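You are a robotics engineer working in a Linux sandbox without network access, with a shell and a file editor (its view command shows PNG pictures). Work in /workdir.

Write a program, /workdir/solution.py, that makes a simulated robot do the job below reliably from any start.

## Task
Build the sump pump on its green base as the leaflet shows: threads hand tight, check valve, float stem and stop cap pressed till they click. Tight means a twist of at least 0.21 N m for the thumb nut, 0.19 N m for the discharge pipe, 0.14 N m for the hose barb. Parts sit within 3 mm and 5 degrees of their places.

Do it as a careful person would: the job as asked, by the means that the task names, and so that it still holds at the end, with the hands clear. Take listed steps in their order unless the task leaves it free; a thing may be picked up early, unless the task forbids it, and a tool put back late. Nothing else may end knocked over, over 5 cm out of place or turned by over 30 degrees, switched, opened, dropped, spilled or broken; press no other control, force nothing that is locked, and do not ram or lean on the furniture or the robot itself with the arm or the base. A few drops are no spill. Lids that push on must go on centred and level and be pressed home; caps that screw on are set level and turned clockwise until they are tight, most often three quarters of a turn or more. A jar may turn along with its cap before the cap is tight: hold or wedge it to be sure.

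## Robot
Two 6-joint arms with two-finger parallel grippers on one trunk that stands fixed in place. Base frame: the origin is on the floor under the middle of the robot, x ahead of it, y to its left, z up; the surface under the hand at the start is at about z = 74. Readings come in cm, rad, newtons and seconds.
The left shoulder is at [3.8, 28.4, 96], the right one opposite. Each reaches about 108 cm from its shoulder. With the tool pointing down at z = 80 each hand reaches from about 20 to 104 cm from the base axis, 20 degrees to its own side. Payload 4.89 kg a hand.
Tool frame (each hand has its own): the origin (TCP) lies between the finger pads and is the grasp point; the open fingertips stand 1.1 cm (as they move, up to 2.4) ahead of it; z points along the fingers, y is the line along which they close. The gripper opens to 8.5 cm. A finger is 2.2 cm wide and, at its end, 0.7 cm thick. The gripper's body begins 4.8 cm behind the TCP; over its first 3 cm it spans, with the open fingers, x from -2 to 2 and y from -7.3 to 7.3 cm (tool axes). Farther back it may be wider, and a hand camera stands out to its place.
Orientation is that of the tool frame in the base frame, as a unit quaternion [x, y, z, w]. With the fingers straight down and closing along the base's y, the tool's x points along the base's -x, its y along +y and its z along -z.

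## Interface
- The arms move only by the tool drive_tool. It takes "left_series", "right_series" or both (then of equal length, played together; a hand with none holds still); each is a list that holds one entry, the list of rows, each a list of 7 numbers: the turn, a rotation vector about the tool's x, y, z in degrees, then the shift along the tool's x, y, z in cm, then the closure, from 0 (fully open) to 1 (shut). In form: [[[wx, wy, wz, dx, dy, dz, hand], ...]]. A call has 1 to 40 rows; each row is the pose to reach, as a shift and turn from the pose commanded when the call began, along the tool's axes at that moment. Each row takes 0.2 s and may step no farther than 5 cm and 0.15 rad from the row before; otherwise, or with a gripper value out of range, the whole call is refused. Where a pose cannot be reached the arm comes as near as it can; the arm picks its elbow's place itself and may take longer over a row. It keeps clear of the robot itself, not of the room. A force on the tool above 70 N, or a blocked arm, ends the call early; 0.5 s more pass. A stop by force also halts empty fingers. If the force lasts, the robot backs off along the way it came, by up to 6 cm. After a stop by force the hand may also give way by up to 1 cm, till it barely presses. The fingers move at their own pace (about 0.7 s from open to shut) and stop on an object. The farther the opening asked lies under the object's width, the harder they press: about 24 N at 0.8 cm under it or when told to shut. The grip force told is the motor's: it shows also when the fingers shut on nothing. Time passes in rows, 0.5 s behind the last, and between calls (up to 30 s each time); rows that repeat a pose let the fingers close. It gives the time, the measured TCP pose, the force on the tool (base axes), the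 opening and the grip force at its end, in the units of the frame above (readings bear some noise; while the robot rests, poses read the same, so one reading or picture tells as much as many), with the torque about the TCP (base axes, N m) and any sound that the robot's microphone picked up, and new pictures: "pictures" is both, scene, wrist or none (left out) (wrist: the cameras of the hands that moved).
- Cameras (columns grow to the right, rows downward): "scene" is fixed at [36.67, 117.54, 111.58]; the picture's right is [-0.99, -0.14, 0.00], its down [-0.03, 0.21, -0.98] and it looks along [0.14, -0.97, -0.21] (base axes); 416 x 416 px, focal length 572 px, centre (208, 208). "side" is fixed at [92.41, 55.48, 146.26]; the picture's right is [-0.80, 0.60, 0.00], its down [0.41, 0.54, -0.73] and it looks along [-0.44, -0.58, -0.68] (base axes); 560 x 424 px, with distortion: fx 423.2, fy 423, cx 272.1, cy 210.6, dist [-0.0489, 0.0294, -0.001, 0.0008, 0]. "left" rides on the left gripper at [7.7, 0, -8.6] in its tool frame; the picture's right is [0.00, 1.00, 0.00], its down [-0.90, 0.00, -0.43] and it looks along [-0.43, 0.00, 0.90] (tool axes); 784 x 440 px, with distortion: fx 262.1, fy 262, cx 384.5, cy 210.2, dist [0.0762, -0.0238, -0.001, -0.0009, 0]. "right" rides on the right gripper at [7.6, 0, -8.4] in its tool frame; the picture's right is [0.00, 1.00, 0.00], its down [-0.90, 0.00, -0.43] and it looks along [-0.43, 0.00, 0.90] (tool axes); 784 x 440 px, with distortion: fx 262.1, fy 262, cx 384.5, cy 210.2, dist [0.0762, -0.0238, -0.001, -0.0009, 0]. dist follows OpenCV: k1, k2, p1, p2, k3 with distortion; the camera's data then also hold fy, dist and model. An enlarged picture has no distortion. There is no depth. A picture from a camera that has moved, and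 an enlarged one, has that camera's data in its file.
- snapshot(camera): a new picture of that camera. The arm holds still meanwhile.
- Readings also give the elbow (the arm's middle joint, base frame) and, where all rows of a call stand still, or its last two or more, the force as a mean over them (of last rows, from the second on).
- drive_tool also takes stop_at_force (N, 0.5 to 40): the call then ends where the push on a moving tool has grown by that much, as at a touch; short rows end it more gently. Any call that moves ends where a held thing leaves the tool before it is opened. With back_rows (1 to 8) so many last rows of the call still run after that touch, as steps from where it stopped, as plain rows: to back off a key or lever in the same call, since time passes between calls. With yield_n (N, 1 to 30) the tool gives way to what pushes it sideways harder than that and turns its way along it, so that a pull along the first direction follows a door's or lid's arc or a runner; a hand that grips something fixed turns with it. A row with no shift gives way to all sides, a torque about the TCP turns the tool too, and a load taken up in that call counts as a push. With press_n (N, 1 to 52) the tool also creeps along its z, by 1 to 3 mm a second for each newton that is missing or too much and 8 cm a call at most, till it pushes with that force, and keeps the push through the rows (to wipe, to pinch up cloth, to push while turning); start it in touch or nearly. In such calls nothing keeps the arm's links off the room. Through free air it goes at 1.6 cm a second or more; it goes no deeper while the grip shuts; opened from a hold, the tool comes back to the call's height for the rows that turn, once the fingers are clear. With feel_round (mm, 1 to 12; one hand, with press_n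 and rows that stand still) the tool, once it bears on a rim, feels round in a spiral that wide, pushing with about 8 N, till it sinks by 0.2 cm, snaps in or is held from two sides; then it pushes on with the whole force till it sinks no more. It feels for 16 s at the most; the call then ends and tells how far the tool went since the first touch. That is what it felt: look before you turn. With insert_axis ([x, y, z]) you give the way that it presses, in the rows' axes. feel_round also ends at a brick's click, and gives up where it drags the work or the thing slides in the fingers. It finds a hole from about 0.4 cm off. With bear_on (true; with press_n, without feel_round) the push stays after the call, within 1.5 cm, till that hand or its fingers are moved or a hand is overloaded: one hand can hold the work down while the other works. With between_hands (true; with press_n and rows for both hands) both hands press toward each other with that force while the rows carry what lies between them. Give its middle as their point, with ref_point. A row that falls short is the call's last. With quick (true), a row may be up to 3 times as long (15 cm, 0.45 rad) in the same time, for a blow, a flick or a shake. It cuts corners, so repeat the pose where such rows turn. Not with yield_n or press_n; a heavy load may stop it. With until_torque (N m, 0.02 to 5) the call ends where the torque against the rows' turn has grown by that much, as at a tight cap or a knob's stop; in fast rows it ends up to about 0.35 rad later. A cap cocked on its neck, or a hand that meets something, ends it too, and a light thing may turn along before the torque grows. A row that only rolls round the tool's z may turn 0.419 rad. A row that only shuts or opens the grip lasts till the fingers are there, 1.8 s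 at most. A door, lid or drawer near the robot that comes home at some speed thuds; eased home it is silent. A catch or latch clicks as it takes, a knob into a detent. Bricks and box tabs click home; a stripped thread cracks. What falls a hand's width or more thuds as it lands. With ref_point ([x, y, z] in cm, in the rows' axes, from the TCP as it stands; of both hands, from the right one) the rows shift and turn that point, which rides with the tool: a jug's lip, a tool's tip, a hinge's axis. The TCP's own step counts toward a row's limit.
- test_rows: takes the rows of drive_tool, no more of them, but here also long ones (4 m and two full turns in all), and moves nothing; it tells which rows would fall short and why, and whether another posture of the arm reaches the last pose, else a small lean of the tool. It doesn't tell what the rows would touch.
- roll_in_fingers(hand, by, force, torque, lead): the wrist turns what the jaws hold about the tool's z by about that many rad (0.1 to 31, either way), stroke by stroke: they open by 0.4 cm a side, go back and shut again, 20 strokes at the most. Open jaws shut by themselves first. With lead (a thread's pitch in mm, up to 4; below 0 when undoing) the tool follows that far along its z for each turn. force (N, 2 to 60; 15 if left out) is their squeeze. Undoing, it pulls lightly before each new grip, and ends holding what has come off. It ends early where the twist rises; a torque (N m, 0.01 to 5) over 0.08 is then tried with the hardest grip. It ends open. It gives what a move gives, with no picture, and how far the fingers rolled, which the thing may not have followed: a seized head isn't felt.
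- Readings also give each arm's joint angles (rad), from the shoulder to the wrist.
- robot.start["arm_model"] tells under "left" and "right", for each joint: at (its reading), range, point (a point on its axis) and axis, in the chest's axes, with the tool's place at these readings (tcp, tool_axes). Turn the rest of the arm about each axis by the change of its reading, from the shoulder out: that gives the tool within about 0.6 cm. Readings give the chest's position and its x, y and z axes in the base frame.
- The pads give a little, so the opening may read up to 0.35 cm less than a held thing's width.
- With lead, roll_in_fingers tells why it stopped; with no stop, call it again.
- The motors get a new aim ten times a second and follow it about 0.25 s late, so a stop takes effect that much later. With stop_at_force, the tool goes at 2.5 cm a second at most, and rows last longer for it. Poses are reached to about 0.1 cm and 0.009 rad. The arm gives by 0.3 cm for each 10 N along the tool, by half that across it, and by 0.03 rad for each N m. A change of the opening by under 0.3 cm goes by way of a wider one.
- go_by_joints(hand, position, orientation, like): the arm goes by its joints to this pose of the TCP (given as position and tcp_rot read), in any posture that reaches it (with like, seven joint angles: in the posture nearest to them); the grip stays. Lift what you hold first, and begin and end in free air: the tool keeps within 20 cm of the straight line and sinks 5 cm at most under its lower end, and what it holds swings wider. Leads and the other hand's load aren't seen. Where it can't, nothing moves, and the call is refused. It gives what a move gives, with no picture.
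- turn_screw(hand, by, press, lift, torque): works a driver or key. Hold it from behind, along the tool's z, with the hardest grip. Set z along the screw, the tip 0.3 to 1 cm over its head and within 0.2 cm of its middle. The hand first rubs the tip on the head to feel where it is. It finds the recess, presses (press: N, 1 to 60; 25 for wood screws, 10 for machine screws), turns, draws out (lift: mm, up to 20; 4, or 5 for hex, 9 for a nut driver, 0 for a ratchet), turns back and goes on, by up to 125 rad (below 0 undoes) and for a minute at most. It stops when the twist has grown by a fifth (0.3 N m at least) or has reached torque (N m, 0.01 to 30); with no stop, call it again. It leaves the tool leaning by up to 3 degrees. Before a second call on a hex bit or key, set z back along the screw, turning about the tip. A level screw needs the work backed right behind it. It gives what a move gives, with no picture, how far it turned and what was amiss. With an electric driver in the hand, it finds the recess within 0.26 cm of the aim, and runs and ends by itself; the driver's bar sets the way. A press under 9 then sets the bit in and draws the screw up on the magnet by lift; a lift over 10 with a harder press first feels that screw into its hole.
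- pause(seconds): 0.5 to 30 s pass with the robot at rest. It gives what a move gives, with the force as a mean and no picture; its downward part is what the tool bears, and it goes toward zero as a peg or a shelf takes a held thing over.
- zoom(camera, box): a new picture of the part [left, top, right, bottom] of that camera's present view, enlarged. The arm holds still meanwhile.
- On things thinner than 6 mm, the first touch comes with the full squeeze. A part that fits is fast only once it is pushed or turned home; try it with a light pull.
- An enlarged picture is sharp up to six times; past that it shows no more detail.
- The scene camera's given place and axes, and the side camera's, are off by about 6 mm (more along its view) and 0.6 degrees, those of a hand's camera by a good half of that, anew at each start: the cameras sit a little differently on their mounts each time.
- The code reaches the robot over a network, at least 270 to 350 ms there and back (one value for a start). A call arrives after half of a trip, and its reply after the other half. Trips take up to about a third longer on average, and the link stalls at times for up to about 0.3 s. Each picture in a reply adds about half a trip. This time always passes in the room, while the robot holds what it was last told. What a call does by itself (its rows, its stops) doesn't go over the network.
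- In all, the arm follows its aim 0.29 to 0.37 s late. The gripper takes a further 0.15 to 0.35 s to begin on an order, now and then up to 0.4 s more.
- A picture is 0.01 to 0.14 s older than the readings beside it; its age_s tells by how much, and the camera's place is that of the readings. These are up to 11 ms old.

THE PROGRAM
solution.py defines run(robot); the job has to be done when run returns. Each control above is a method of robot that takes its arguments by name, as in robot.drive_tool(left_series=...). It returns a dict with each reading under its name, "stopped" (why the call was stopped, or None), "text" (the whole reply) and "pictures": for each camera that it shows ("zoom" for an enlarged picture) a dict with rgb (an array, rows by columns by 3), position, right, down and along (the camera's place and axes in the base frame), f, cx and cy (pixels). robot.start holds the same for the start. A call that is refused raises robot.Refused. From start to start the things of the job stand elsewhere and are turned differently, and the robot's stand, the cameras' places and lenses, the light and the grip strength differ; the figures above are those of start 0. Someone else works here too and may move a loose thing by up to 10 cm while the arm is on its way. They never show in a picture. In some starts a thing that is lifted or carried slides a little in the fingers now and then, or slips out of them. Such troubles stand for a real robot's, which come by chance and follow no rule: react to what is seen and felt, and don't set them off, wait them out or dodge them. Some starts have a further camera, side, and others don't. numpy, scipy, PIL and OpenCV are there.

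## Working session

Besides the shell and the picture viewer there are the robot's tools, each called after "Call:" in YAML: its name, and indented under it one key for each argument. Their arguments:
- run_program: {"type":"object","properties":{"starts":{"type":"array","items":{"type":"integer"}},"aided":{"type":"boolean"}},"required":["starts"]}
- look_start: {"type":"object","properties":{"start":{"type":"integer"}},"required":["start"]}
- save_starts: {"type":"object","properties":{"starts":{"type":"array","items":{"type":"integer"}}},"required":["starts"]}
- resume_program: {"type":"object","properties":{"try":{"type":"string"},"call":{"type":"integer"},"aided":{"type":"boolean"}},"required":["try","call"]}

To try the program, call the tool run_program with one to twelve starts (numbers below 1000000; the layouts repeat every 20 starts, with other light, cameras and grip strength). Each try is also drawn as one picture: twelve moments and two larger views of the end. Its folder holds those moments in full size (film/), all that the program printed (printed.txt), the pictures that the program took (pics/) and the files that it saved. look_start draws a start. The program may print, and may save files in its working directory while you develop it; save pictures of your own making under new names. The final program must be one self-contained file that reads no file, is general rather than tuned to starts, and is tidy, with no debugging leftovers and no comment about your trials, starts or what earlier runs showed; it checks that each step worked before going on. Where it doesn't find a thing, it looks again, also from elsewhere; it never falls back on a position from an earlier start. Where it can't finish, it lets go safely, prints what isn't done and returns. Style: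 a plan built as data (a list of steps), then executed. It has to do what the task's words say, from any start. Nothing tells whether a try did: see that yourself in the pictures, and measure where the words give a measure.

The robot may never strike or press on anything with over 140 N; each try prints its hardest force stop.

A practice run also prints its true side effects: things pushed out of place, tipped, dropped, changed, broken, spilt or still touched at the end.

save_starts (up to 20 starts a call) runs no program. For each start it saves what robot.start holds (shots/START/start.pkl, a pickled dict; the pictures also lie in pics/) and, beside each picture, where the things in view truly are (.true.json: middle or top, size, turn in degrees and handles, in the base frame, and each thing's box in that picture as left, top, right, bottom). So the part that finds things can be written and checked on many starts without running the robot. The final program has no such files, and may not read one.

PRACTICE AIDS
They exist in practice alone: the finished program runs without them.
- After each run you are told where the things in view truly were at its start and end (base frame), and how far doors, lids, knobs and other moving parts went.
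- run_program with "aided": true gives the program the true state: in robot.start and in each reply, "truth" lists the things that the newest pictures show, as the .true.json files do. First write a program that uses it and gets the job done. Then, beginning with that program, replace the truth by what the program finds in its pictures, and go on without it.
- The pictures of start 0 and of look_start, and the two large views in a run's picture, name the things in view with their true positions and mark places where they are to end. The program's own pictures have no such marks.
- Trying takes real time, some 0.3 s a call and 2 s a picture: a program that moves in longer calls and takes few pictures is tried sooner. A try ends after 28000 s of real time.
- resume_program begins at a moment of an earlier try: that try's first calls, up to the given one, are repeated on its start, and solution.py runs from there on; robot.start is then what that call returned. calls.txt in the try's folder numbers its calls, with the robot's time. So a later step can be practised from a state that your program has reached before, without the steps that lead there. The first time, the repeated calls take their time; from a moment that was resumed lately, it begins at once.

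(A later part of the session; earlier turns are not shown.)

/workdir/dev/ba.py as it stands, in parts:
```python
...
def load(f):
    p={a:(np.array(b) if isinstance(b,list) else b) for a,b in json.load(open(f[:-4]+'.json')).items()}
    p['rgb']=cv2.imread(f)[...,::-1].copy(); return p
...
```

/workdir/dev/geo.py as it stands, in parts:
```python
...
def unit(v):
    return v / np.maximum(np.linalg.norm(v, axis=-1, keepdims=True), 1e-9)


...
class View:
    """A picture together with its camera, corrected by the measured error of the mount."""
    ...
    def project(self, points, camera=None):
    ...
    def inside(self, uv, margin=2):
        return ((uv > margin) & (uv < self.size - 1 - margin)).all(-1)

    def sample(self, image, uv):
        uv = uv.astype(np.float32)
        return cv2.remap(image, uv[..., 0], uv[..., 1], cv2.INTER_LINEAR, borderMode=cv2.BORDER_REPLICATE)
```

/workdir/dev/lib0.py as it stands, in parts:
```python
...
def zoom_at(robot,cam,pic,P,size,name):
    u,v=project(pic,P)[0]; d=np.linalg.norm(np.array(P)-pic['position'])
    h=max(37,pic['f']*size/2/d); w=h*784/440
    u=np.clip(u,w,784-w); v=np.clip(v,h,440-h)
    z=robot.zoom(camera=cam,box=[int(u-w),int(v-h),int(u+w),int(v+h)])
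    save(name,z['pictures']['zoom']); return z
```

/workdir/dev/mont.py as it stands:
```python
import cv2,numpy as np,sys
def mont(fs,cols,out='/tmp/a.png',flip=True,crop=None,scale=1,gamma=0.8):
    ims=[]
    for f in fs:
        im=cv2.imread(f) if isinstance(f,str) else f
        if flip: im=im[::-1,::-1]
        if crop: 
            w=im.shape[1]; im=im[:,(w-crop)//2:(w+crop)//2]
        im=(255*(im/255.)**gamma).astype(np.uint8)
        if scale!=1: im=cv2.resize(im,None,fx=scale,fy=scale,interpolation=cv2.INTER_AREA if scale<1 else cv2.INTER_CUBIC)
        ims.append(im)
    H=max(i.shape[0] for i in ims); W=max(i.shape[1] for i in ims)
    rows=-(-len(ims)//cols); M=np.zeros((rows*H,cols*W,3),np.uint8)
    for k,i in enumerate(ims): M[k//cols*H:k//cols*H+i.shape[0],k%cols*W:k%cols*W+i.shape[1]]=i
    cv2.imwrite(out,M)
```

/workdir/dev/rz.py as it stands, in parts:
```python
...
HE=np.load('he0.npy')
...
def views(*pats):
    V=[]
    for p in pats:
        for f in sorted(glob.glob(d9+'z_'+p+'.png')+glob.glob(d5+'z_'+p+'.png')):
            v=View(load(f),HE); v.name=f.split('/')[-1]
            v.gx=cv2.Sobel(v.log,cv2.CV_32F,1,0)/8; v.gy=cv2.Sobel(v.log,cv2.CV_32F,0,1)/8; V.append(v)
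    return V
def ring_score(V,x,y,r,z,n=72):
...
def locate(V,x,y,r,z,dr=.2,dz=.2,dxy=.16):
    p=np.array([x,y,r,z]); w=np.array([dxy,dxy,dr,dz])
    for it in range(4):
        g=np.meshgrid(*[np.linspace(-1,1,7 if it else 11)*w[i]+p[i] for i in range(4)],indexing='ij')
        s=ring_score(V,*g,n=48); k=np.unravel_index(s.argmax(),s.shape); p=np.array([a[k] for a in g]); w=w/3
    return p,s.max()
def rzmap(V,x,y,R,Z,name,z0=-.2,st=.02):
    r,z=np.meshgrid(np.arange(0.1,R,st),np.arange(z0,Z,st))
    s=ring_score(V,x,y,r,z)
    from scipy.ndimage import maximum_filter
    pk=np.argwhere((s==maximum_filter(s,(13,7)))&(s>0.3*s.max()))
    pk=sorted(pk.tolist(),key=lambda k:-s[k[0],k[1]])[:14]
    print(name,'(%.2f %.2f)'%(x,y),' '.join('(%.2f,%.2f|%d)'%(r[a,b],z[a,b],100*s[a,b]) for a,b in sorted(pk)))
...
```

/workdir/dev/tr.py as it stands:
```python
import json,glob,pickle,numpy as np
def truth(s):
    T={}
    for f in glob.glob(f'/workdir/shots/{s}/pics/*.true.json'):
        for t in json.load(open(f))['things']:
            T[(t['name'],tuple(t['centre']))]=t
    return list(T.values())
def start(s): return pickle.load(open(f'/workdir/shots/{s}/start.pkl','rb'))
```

```bash
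cd /workdir/dev; cat > rz2.py <<'EOF'
from rz import *
from mont import mont
V=views('B*_mid','B*_base','e_base','b_base')
def tri(obs):
    A=0;b=0
    for v,uv in obs:
        d=unit(v.camera.R@np.r_[(np.array(uv)-v.centre)/v.f,1]); M=np.eye(3)-np.outer(d,d); A=A+M; b=b+M@v.camera.t
    return np.linalg.solve(A,b)
Vm=views('B[0-5]_mid')
p,s=locate(Vm[:4],67.6,0.3,4.0,4,dr=.5,dz=.7,dxy=1.0); print(p,s); rzmap(Vm,p[0],p[1],5.7,4.6,'base')
V=views('B[0-6]_base')
q,s=locate(V,p[0],p[1]+9.5,1.3,3,dr=.3,dz=.8,dxy=.7); print(q,s); rzmap(V+views('*sock','*baseL'),q[0],q[1],1.8,4.6,'sock')
q,s=locate(V,p[0],p[1]-9.5,1.2,4.2,dr=.2,dz=.8,dxy=.7); print(q,s); rzmap(V+views('*boss','*baseR'),q[0],q[1],2.2,5,'boss')
mont([v.rgb[...,::-1] for v in views('B[1235]_base','B6_base','B6_tips')],2,flip=True)
EOF
time python3 rz2.py
```

```text
[67.4         0.58641975  3.98024691  4.05358025] 0.786344656526848
base (67.40 0.59) (4.10,-0.20|26) (3.72,0.76|26) (0.38,1.42|35) (3.98,1.50|49) (3.44,1.60|31) (3.96,1.98|47) (5.46,2.66|26) (0.40,2.88|74) (0.28,3.04|69) (3.92,3.26|32) (3.46,3.34|29) (3.98,4.04|76) (5.16,4.18|68) (4.18,4.24|64)
[67.3654321  10.37506173  1.1762963   3.37925926] 0.5489322617715641
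sock (67.37 10.38) (1.20,1.42|31) (0.42,2.52|27) (1.38,2.58|21) (0.64,3.26|61) (1.18,3.38|54) (0.14,3.98|18) (0.94,4.00|21)
[67.4        -9.2108642   1.18518519  4.55950617] 0.7395788750274767
boss (67.40 -9.21) (1.88,3.32|58) (1.22,3.40|31) (1.24,3.62|32) (1.46,4.28|33) (1.18,4.56|72)
real	0m21.370s
user	0m20.334s
sys	0m1.818s
```

View /tmp/a.png

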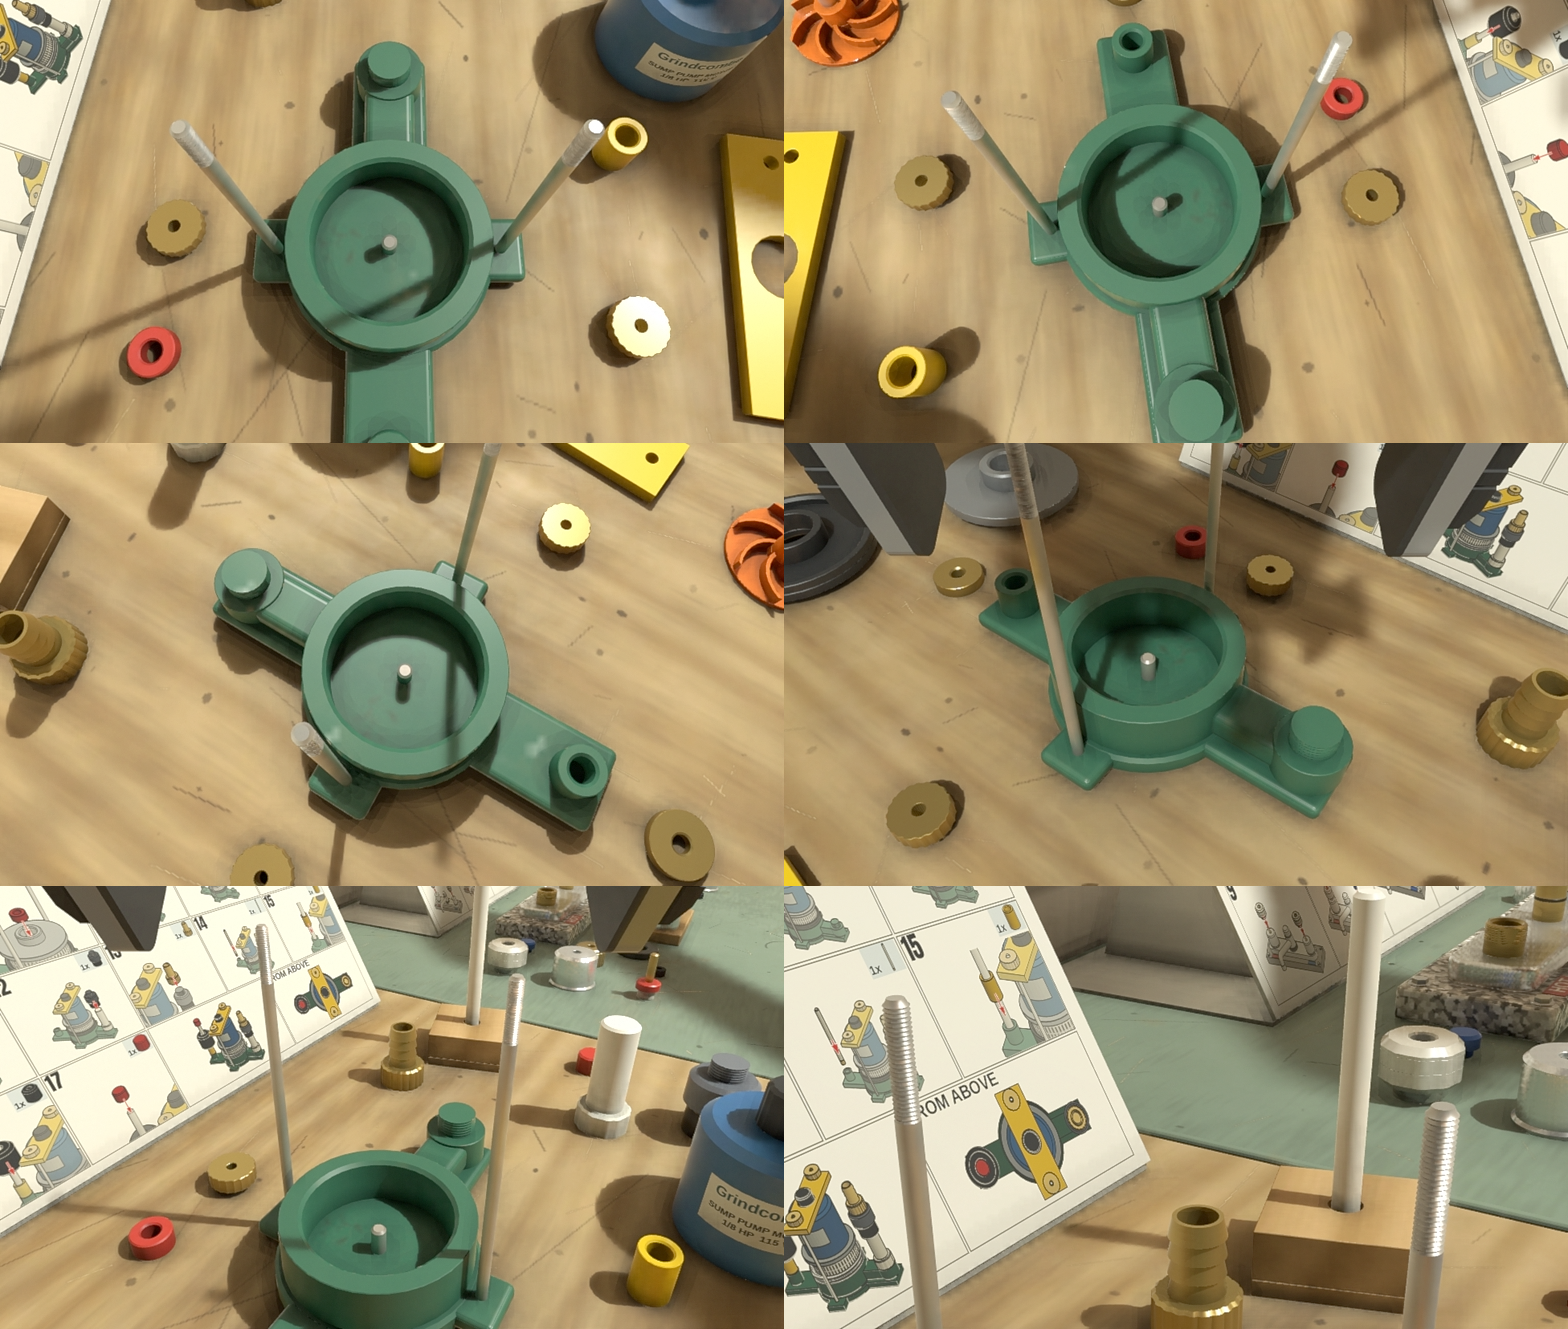

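```bash
cd /workdir/dev; cat > rz3.py <<'EOF'
from rz import *
from mont import mont
def V1(n): return views(n)[0]
def ray(v,uv): 
    uv=np.array([v.size[0]-1-uv[0],v.size[1]-1-uv[1]]); return unit(v.camera.R@np.r_[(uv-v.centre)/v.f,1])
def tri(*obs):
    A=0;b=0
    for n,uv in obs:
        v=V1(n); d=ray(v,uv); M=np.eye(3)-np.outer(d,d); A=A+M; b=b+M@v.camera.t
    return np.linalg.solve(A,b).round(2)
def onz(n,uv,z=74):
    v=V1(n); d=ray(v,uv); return (v.camera.t+d*(z-v.camera.t[2])/d[2]).round(2)
print('far',tri(('B1_base',(177,127)),('B2_base',(559,38)),('B6_base',(262,41)),('B6_tips',(112,114))))
print('near',tri(('B1_base',(596,126)),('B2_base',(164,98)),('B6_base',(517,92)),('B6_tips',(658,219))))
print('leaflet corner',onz('B6_tips',(364,280)),onz('B6_base',(381,120)),onz('B6_base',(0,305)))
print('block',onz('B6_tips',(470,406)),[onz('B6_tips',(470,349),z) for z in (76,76.5,77)])
print('plate',onz('B1_base',(523,222),75),onz('B1_base',(523,282),75),onz('B3_base',(615,310),75),onz('B3_base',(586,386),75),onz('B3_base',(216,172),75))
V=views('*_cap'); p,s=locate(V,62,-27,1,1.5,dr=.2,dz=.4,dxy=1); print(p,s); rzmap(V,p[0],p[1],1.5,2.2,'cap')
mont([v.rgb[...,::-1] for v in views('*_cap','P4_floatstem','P2_pumpyoke','P[23]_*valve','P[23]_*motor','P1_impeller','P1_inletplate','P1_sealplate','P1_intakescreen')],4,flip=True,crop=560,scale=.85)
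for n in ['d_pumpyoke']:
    c=[onz(n,uv,75) for uv in [(188,126),(586,183),(563,317),(138,253),(203,193),(532,241),(366,218),(192,193),(215,193),(318,215),(414,221)]]
    print(np.array(c))
    print([np.linalg.norm(c[a]-c[b]).round(2) for a,b in [(0,1),(1,2),(2,3),(3,0),(4,5),(7,8),(9,10)]])
# leaflet from the early views
import rz
def old(f): 
    return View(load('/workdir/runs/003_start0/pics/'+f),HE)
a,b=old('002_zoom.png'),old('004_zoom.png')
def tri2(*obs):
    A=0;bb=0
    for v,uv in obs:
        d=ray(v,uv); M=np.eye(3)-np.outer(d,d); A=A+M; bb=bb+M@v.camera.t
    return np.linalg.solve(A,bb).round(2)
for uv in [(161,388),(702,420)]:
    d=ray(b,uv); print('leaflet foot',(b.camera.t+d*(74-b.camera.t[2])/d[2]).round(1))
print('top rays',b.camera.t,ray(b,(174,12)),ray(b,(713,26)))
EOF
time python3 rz3.py
```

```text
far [73.42  0.56 92.45]
near [61.39  0.58 92.51]
leaflet corner [ 85.44 -29.64  74.  ] [ 84.86 -29.08  74.  ] [91.61  7.52 74.  ]
block [ 75.27 -21.14  74.  ] [array([ 75.89, -22.21,  76.  ]), array([ 75.47, -21.35,  76.5 ]), array([ 75.05, -20.48,  77.  ])]
plate [59.97 -0.89 75.  ] [60.26  2.33 75.  ] [65.29 12.05 75.  ] [69.38 12.11 75.  ] [ 69.63 -10.49  75.  ]
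[ 62.7382716  -27.02469136   1.17037037   1.50987654] 0.7406565597640579
cap (62.74 -27.02) (1.00,-0.20|23) (1.24,0.12|34) (1.18,1.52|72) (1.02,1.66|57)
[[49.54  8.59 75.  ]
 [47.36 -6.2  75.  ]
 [42.69 -5.56 75.  ]
 [44.85  9.28 75.  ]
 [46.99  7.49 75.  ]
 [45.26 -4.37 75.  ]
 [46.08  1.54 75.  ]
 [46.99  7.88 75.  ]
 [46.99  7.06 75.  ]
 [46.19  3.25 75.  ]
 [45.97 -0.17 75.  ]]
[np.float64(14.95), np.float64(4.71), np.float64(15.0), np.float64(4.74), np.float64(11.99), np.float64(0.82), np.float64(3.43)]
leaflet foot [87.8 12.7 74. ]
leaflet foot [ 85.3 -29.7  74. ]
top rays [ 64.70069853  -6.41084617 114.57910144] [ 0.8556221   0.40724517 -0.31947176] [ 0.78581307 -0.53169825 -0.31590313]
real	0m3.276s
user	0m2.722s
sys	0m0.772s
```

View /tmp/a.png

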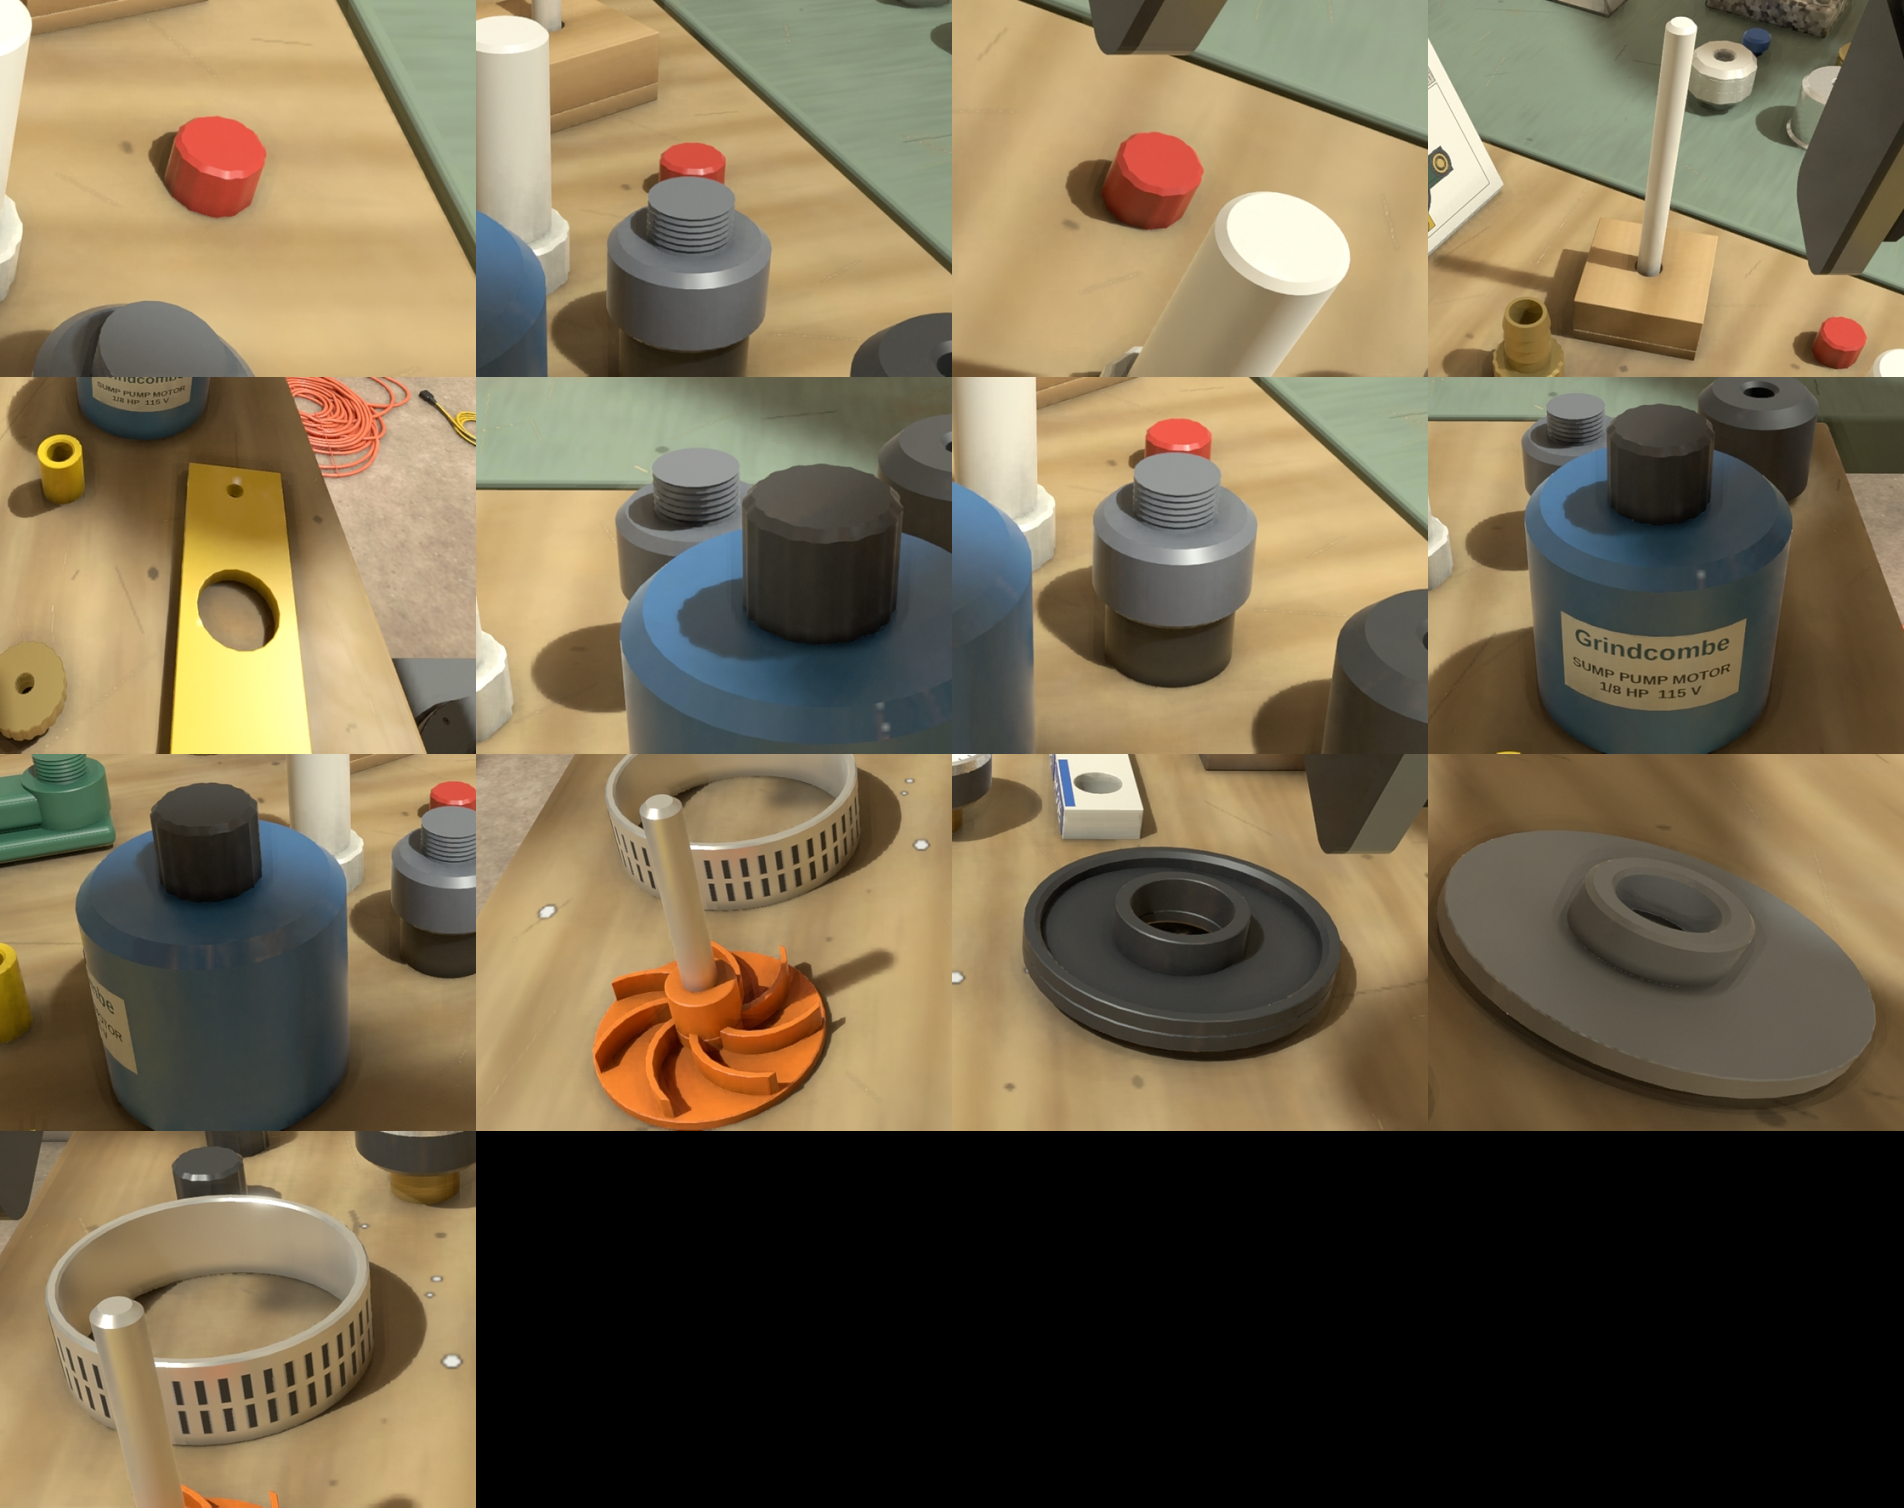

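```bash
cd /workdir/dev; cat > lay.py <<'EOF'
from rz import *
from tr import *
from mont import mont
import pickle
B={};ims=[]
for s in range(20):
    st=start(s); V=[View(st['pictures'][c]) for c in ('left','right')]
    for v in V: v.gx=cv2.Sobel(v.log,cv2.CV_32F,1,0)/8; v.gy=cv2.Sobel(v.log,cv2.CV_32F,0,1)/8
    gx,gy=np.meshgrid(np.arange(45,85,.2),np.arange(-25,30,.2),indexing='ij')
    v=V[0]; uv=v.project(np.stack([gx,gy,78.2+0*gx],-1)); c=v.sample(v.log,uv); g=((c[...,1]-c[...,0])>0.25)&v.inside(uv)
    k=np.hypot(*np.mgrid[-26:27,-26:27])<=26
    sc=cv2.filter2D(g.astype(np.float32),-1,k.astype(np.float32)); i=np.unravel_index(sc.argmax(),sc.shape)
    x,y=gx[i],gy[i]
    X,Y=np.meshgrid(x+np.arange(-2,2,.1),y+np.arange(-2,2,.1)); sc=ring_score(V[:1],X,Y,5.2,4.2)+ring_score(V[:1],X,Y,4.05,4.1); i=sc.argmax(); x,y=X.flat[i],Y.flat[i]
    a=np.radians(np.arange(-20,20,.5)); sc=ring_score(V[:1],x-9.8*np.sin(a),y+9.8*np.cos(a),.7,3.3)+ring_score(V[:1],x+9.8*np.sin(a),y-9.8*np.cos(a),1.2,4.55); a=a[sc.argmax()]
    B[s]=(x,y,a); T=truth(s)
    dl=lambda p:np.hypot(p[0]-6,p[1]-42); dr=lambda p:np.hypot(p[0]-6,p[1]+42)
    out=[]
    for t in T:
        n=t['name']; dy=9.8 if n.startswith('float') else -9.8 if n in('discharge pipe','check valve','hose barb') else 0
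        q=(x+(6 if n=='thumb nut' else 0),y+dy); m=min(max(dl(q),dl(t['centre'])),max(dr(q),dr(t['centre'])))
        if m>83: out.append('%s %.0f'%(n,m))
    print(s,'%.1f %.1f %.1f'%(x,y,np.degrees(a)),'L %.0f R %.0f'%(dl((x,y)),dr((x,y))),out)
    im=np.full((300,360,3),255,np.uint8); f=lambda p:(int(180-(p[1]-y)*4.5),int(110-(p[0]-x)*4.5))
    for d,r in ((0,5.2),(9.8,2),(-9.8,2)): cv2.circle(im,f((x,y+d)),int(r*4.5),(0,150,0),-1)
    for t in T:
        cv2.circle(im,f(t['centre']),int(t['size'][0]*2.25),(0,0,0),1); cv2.putText(im,t['name'].split()[-1][:4],f(t['centre']),0,.35,(0,0,200))
    cv2.putText(im,str(s),(5,15),0,.5,(200,0,0)); cv2.rectangle(im,(0,0),(359,299),(0,0,0)); ims.append(im)
pickle.dump(B,open('bases.pkl','wb')); mont(ims,5,flip=False,gamma=1)
EOF
python3 lay.py
```

```text
0 67.4 1.0 0.0 L 74 R 75 ['thumb nut 84']
1 62.4 -4.6 0.5 L 73 R 68 []
2 57.2 5.6 -0.5 L 63 R 70 []
3 62.7 -10.0 0.0 L 77 R 65 []
4 62.4 5.1 0.0 L 67 R 73 []
5 57.3 6.0 0.0 L 63 R 70 []
6 57.1 -4.1 0.0 L 69 R 64 []
7 62.2 10.4 0.0 L 64 R 77 ['float stem 84']
8 57.4 0.3 0.0 L 66 R 67 []
9 57.7 0.7 0.5 L 66 R 67 []
10 62.1 0.2 0.5 L 70 R 70 []
11 57.2 0.3 0.0 L 66 R 66 []
12 67.0 0.5 -0.5 L 74 R 74 []
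13 62.6 -4.7 0.0 L 73 R 68 []
14 62.1 0.6 0.0 L 70 R 70 []
15 57.2 -4.1 0.5 L 69 R 64 []
16 62.1 10.8 0.0 L 64 R 77 []
17 57.0 -4.0 0.0 L 69 R 64 []
18 72.4 5.8 0.0 L 76 R 82 ['float spacer 90', 'float 87', 'float stem 88']
19 67.4 0.1 0.0 L 74 R 74 ['thumb nut 84']
```

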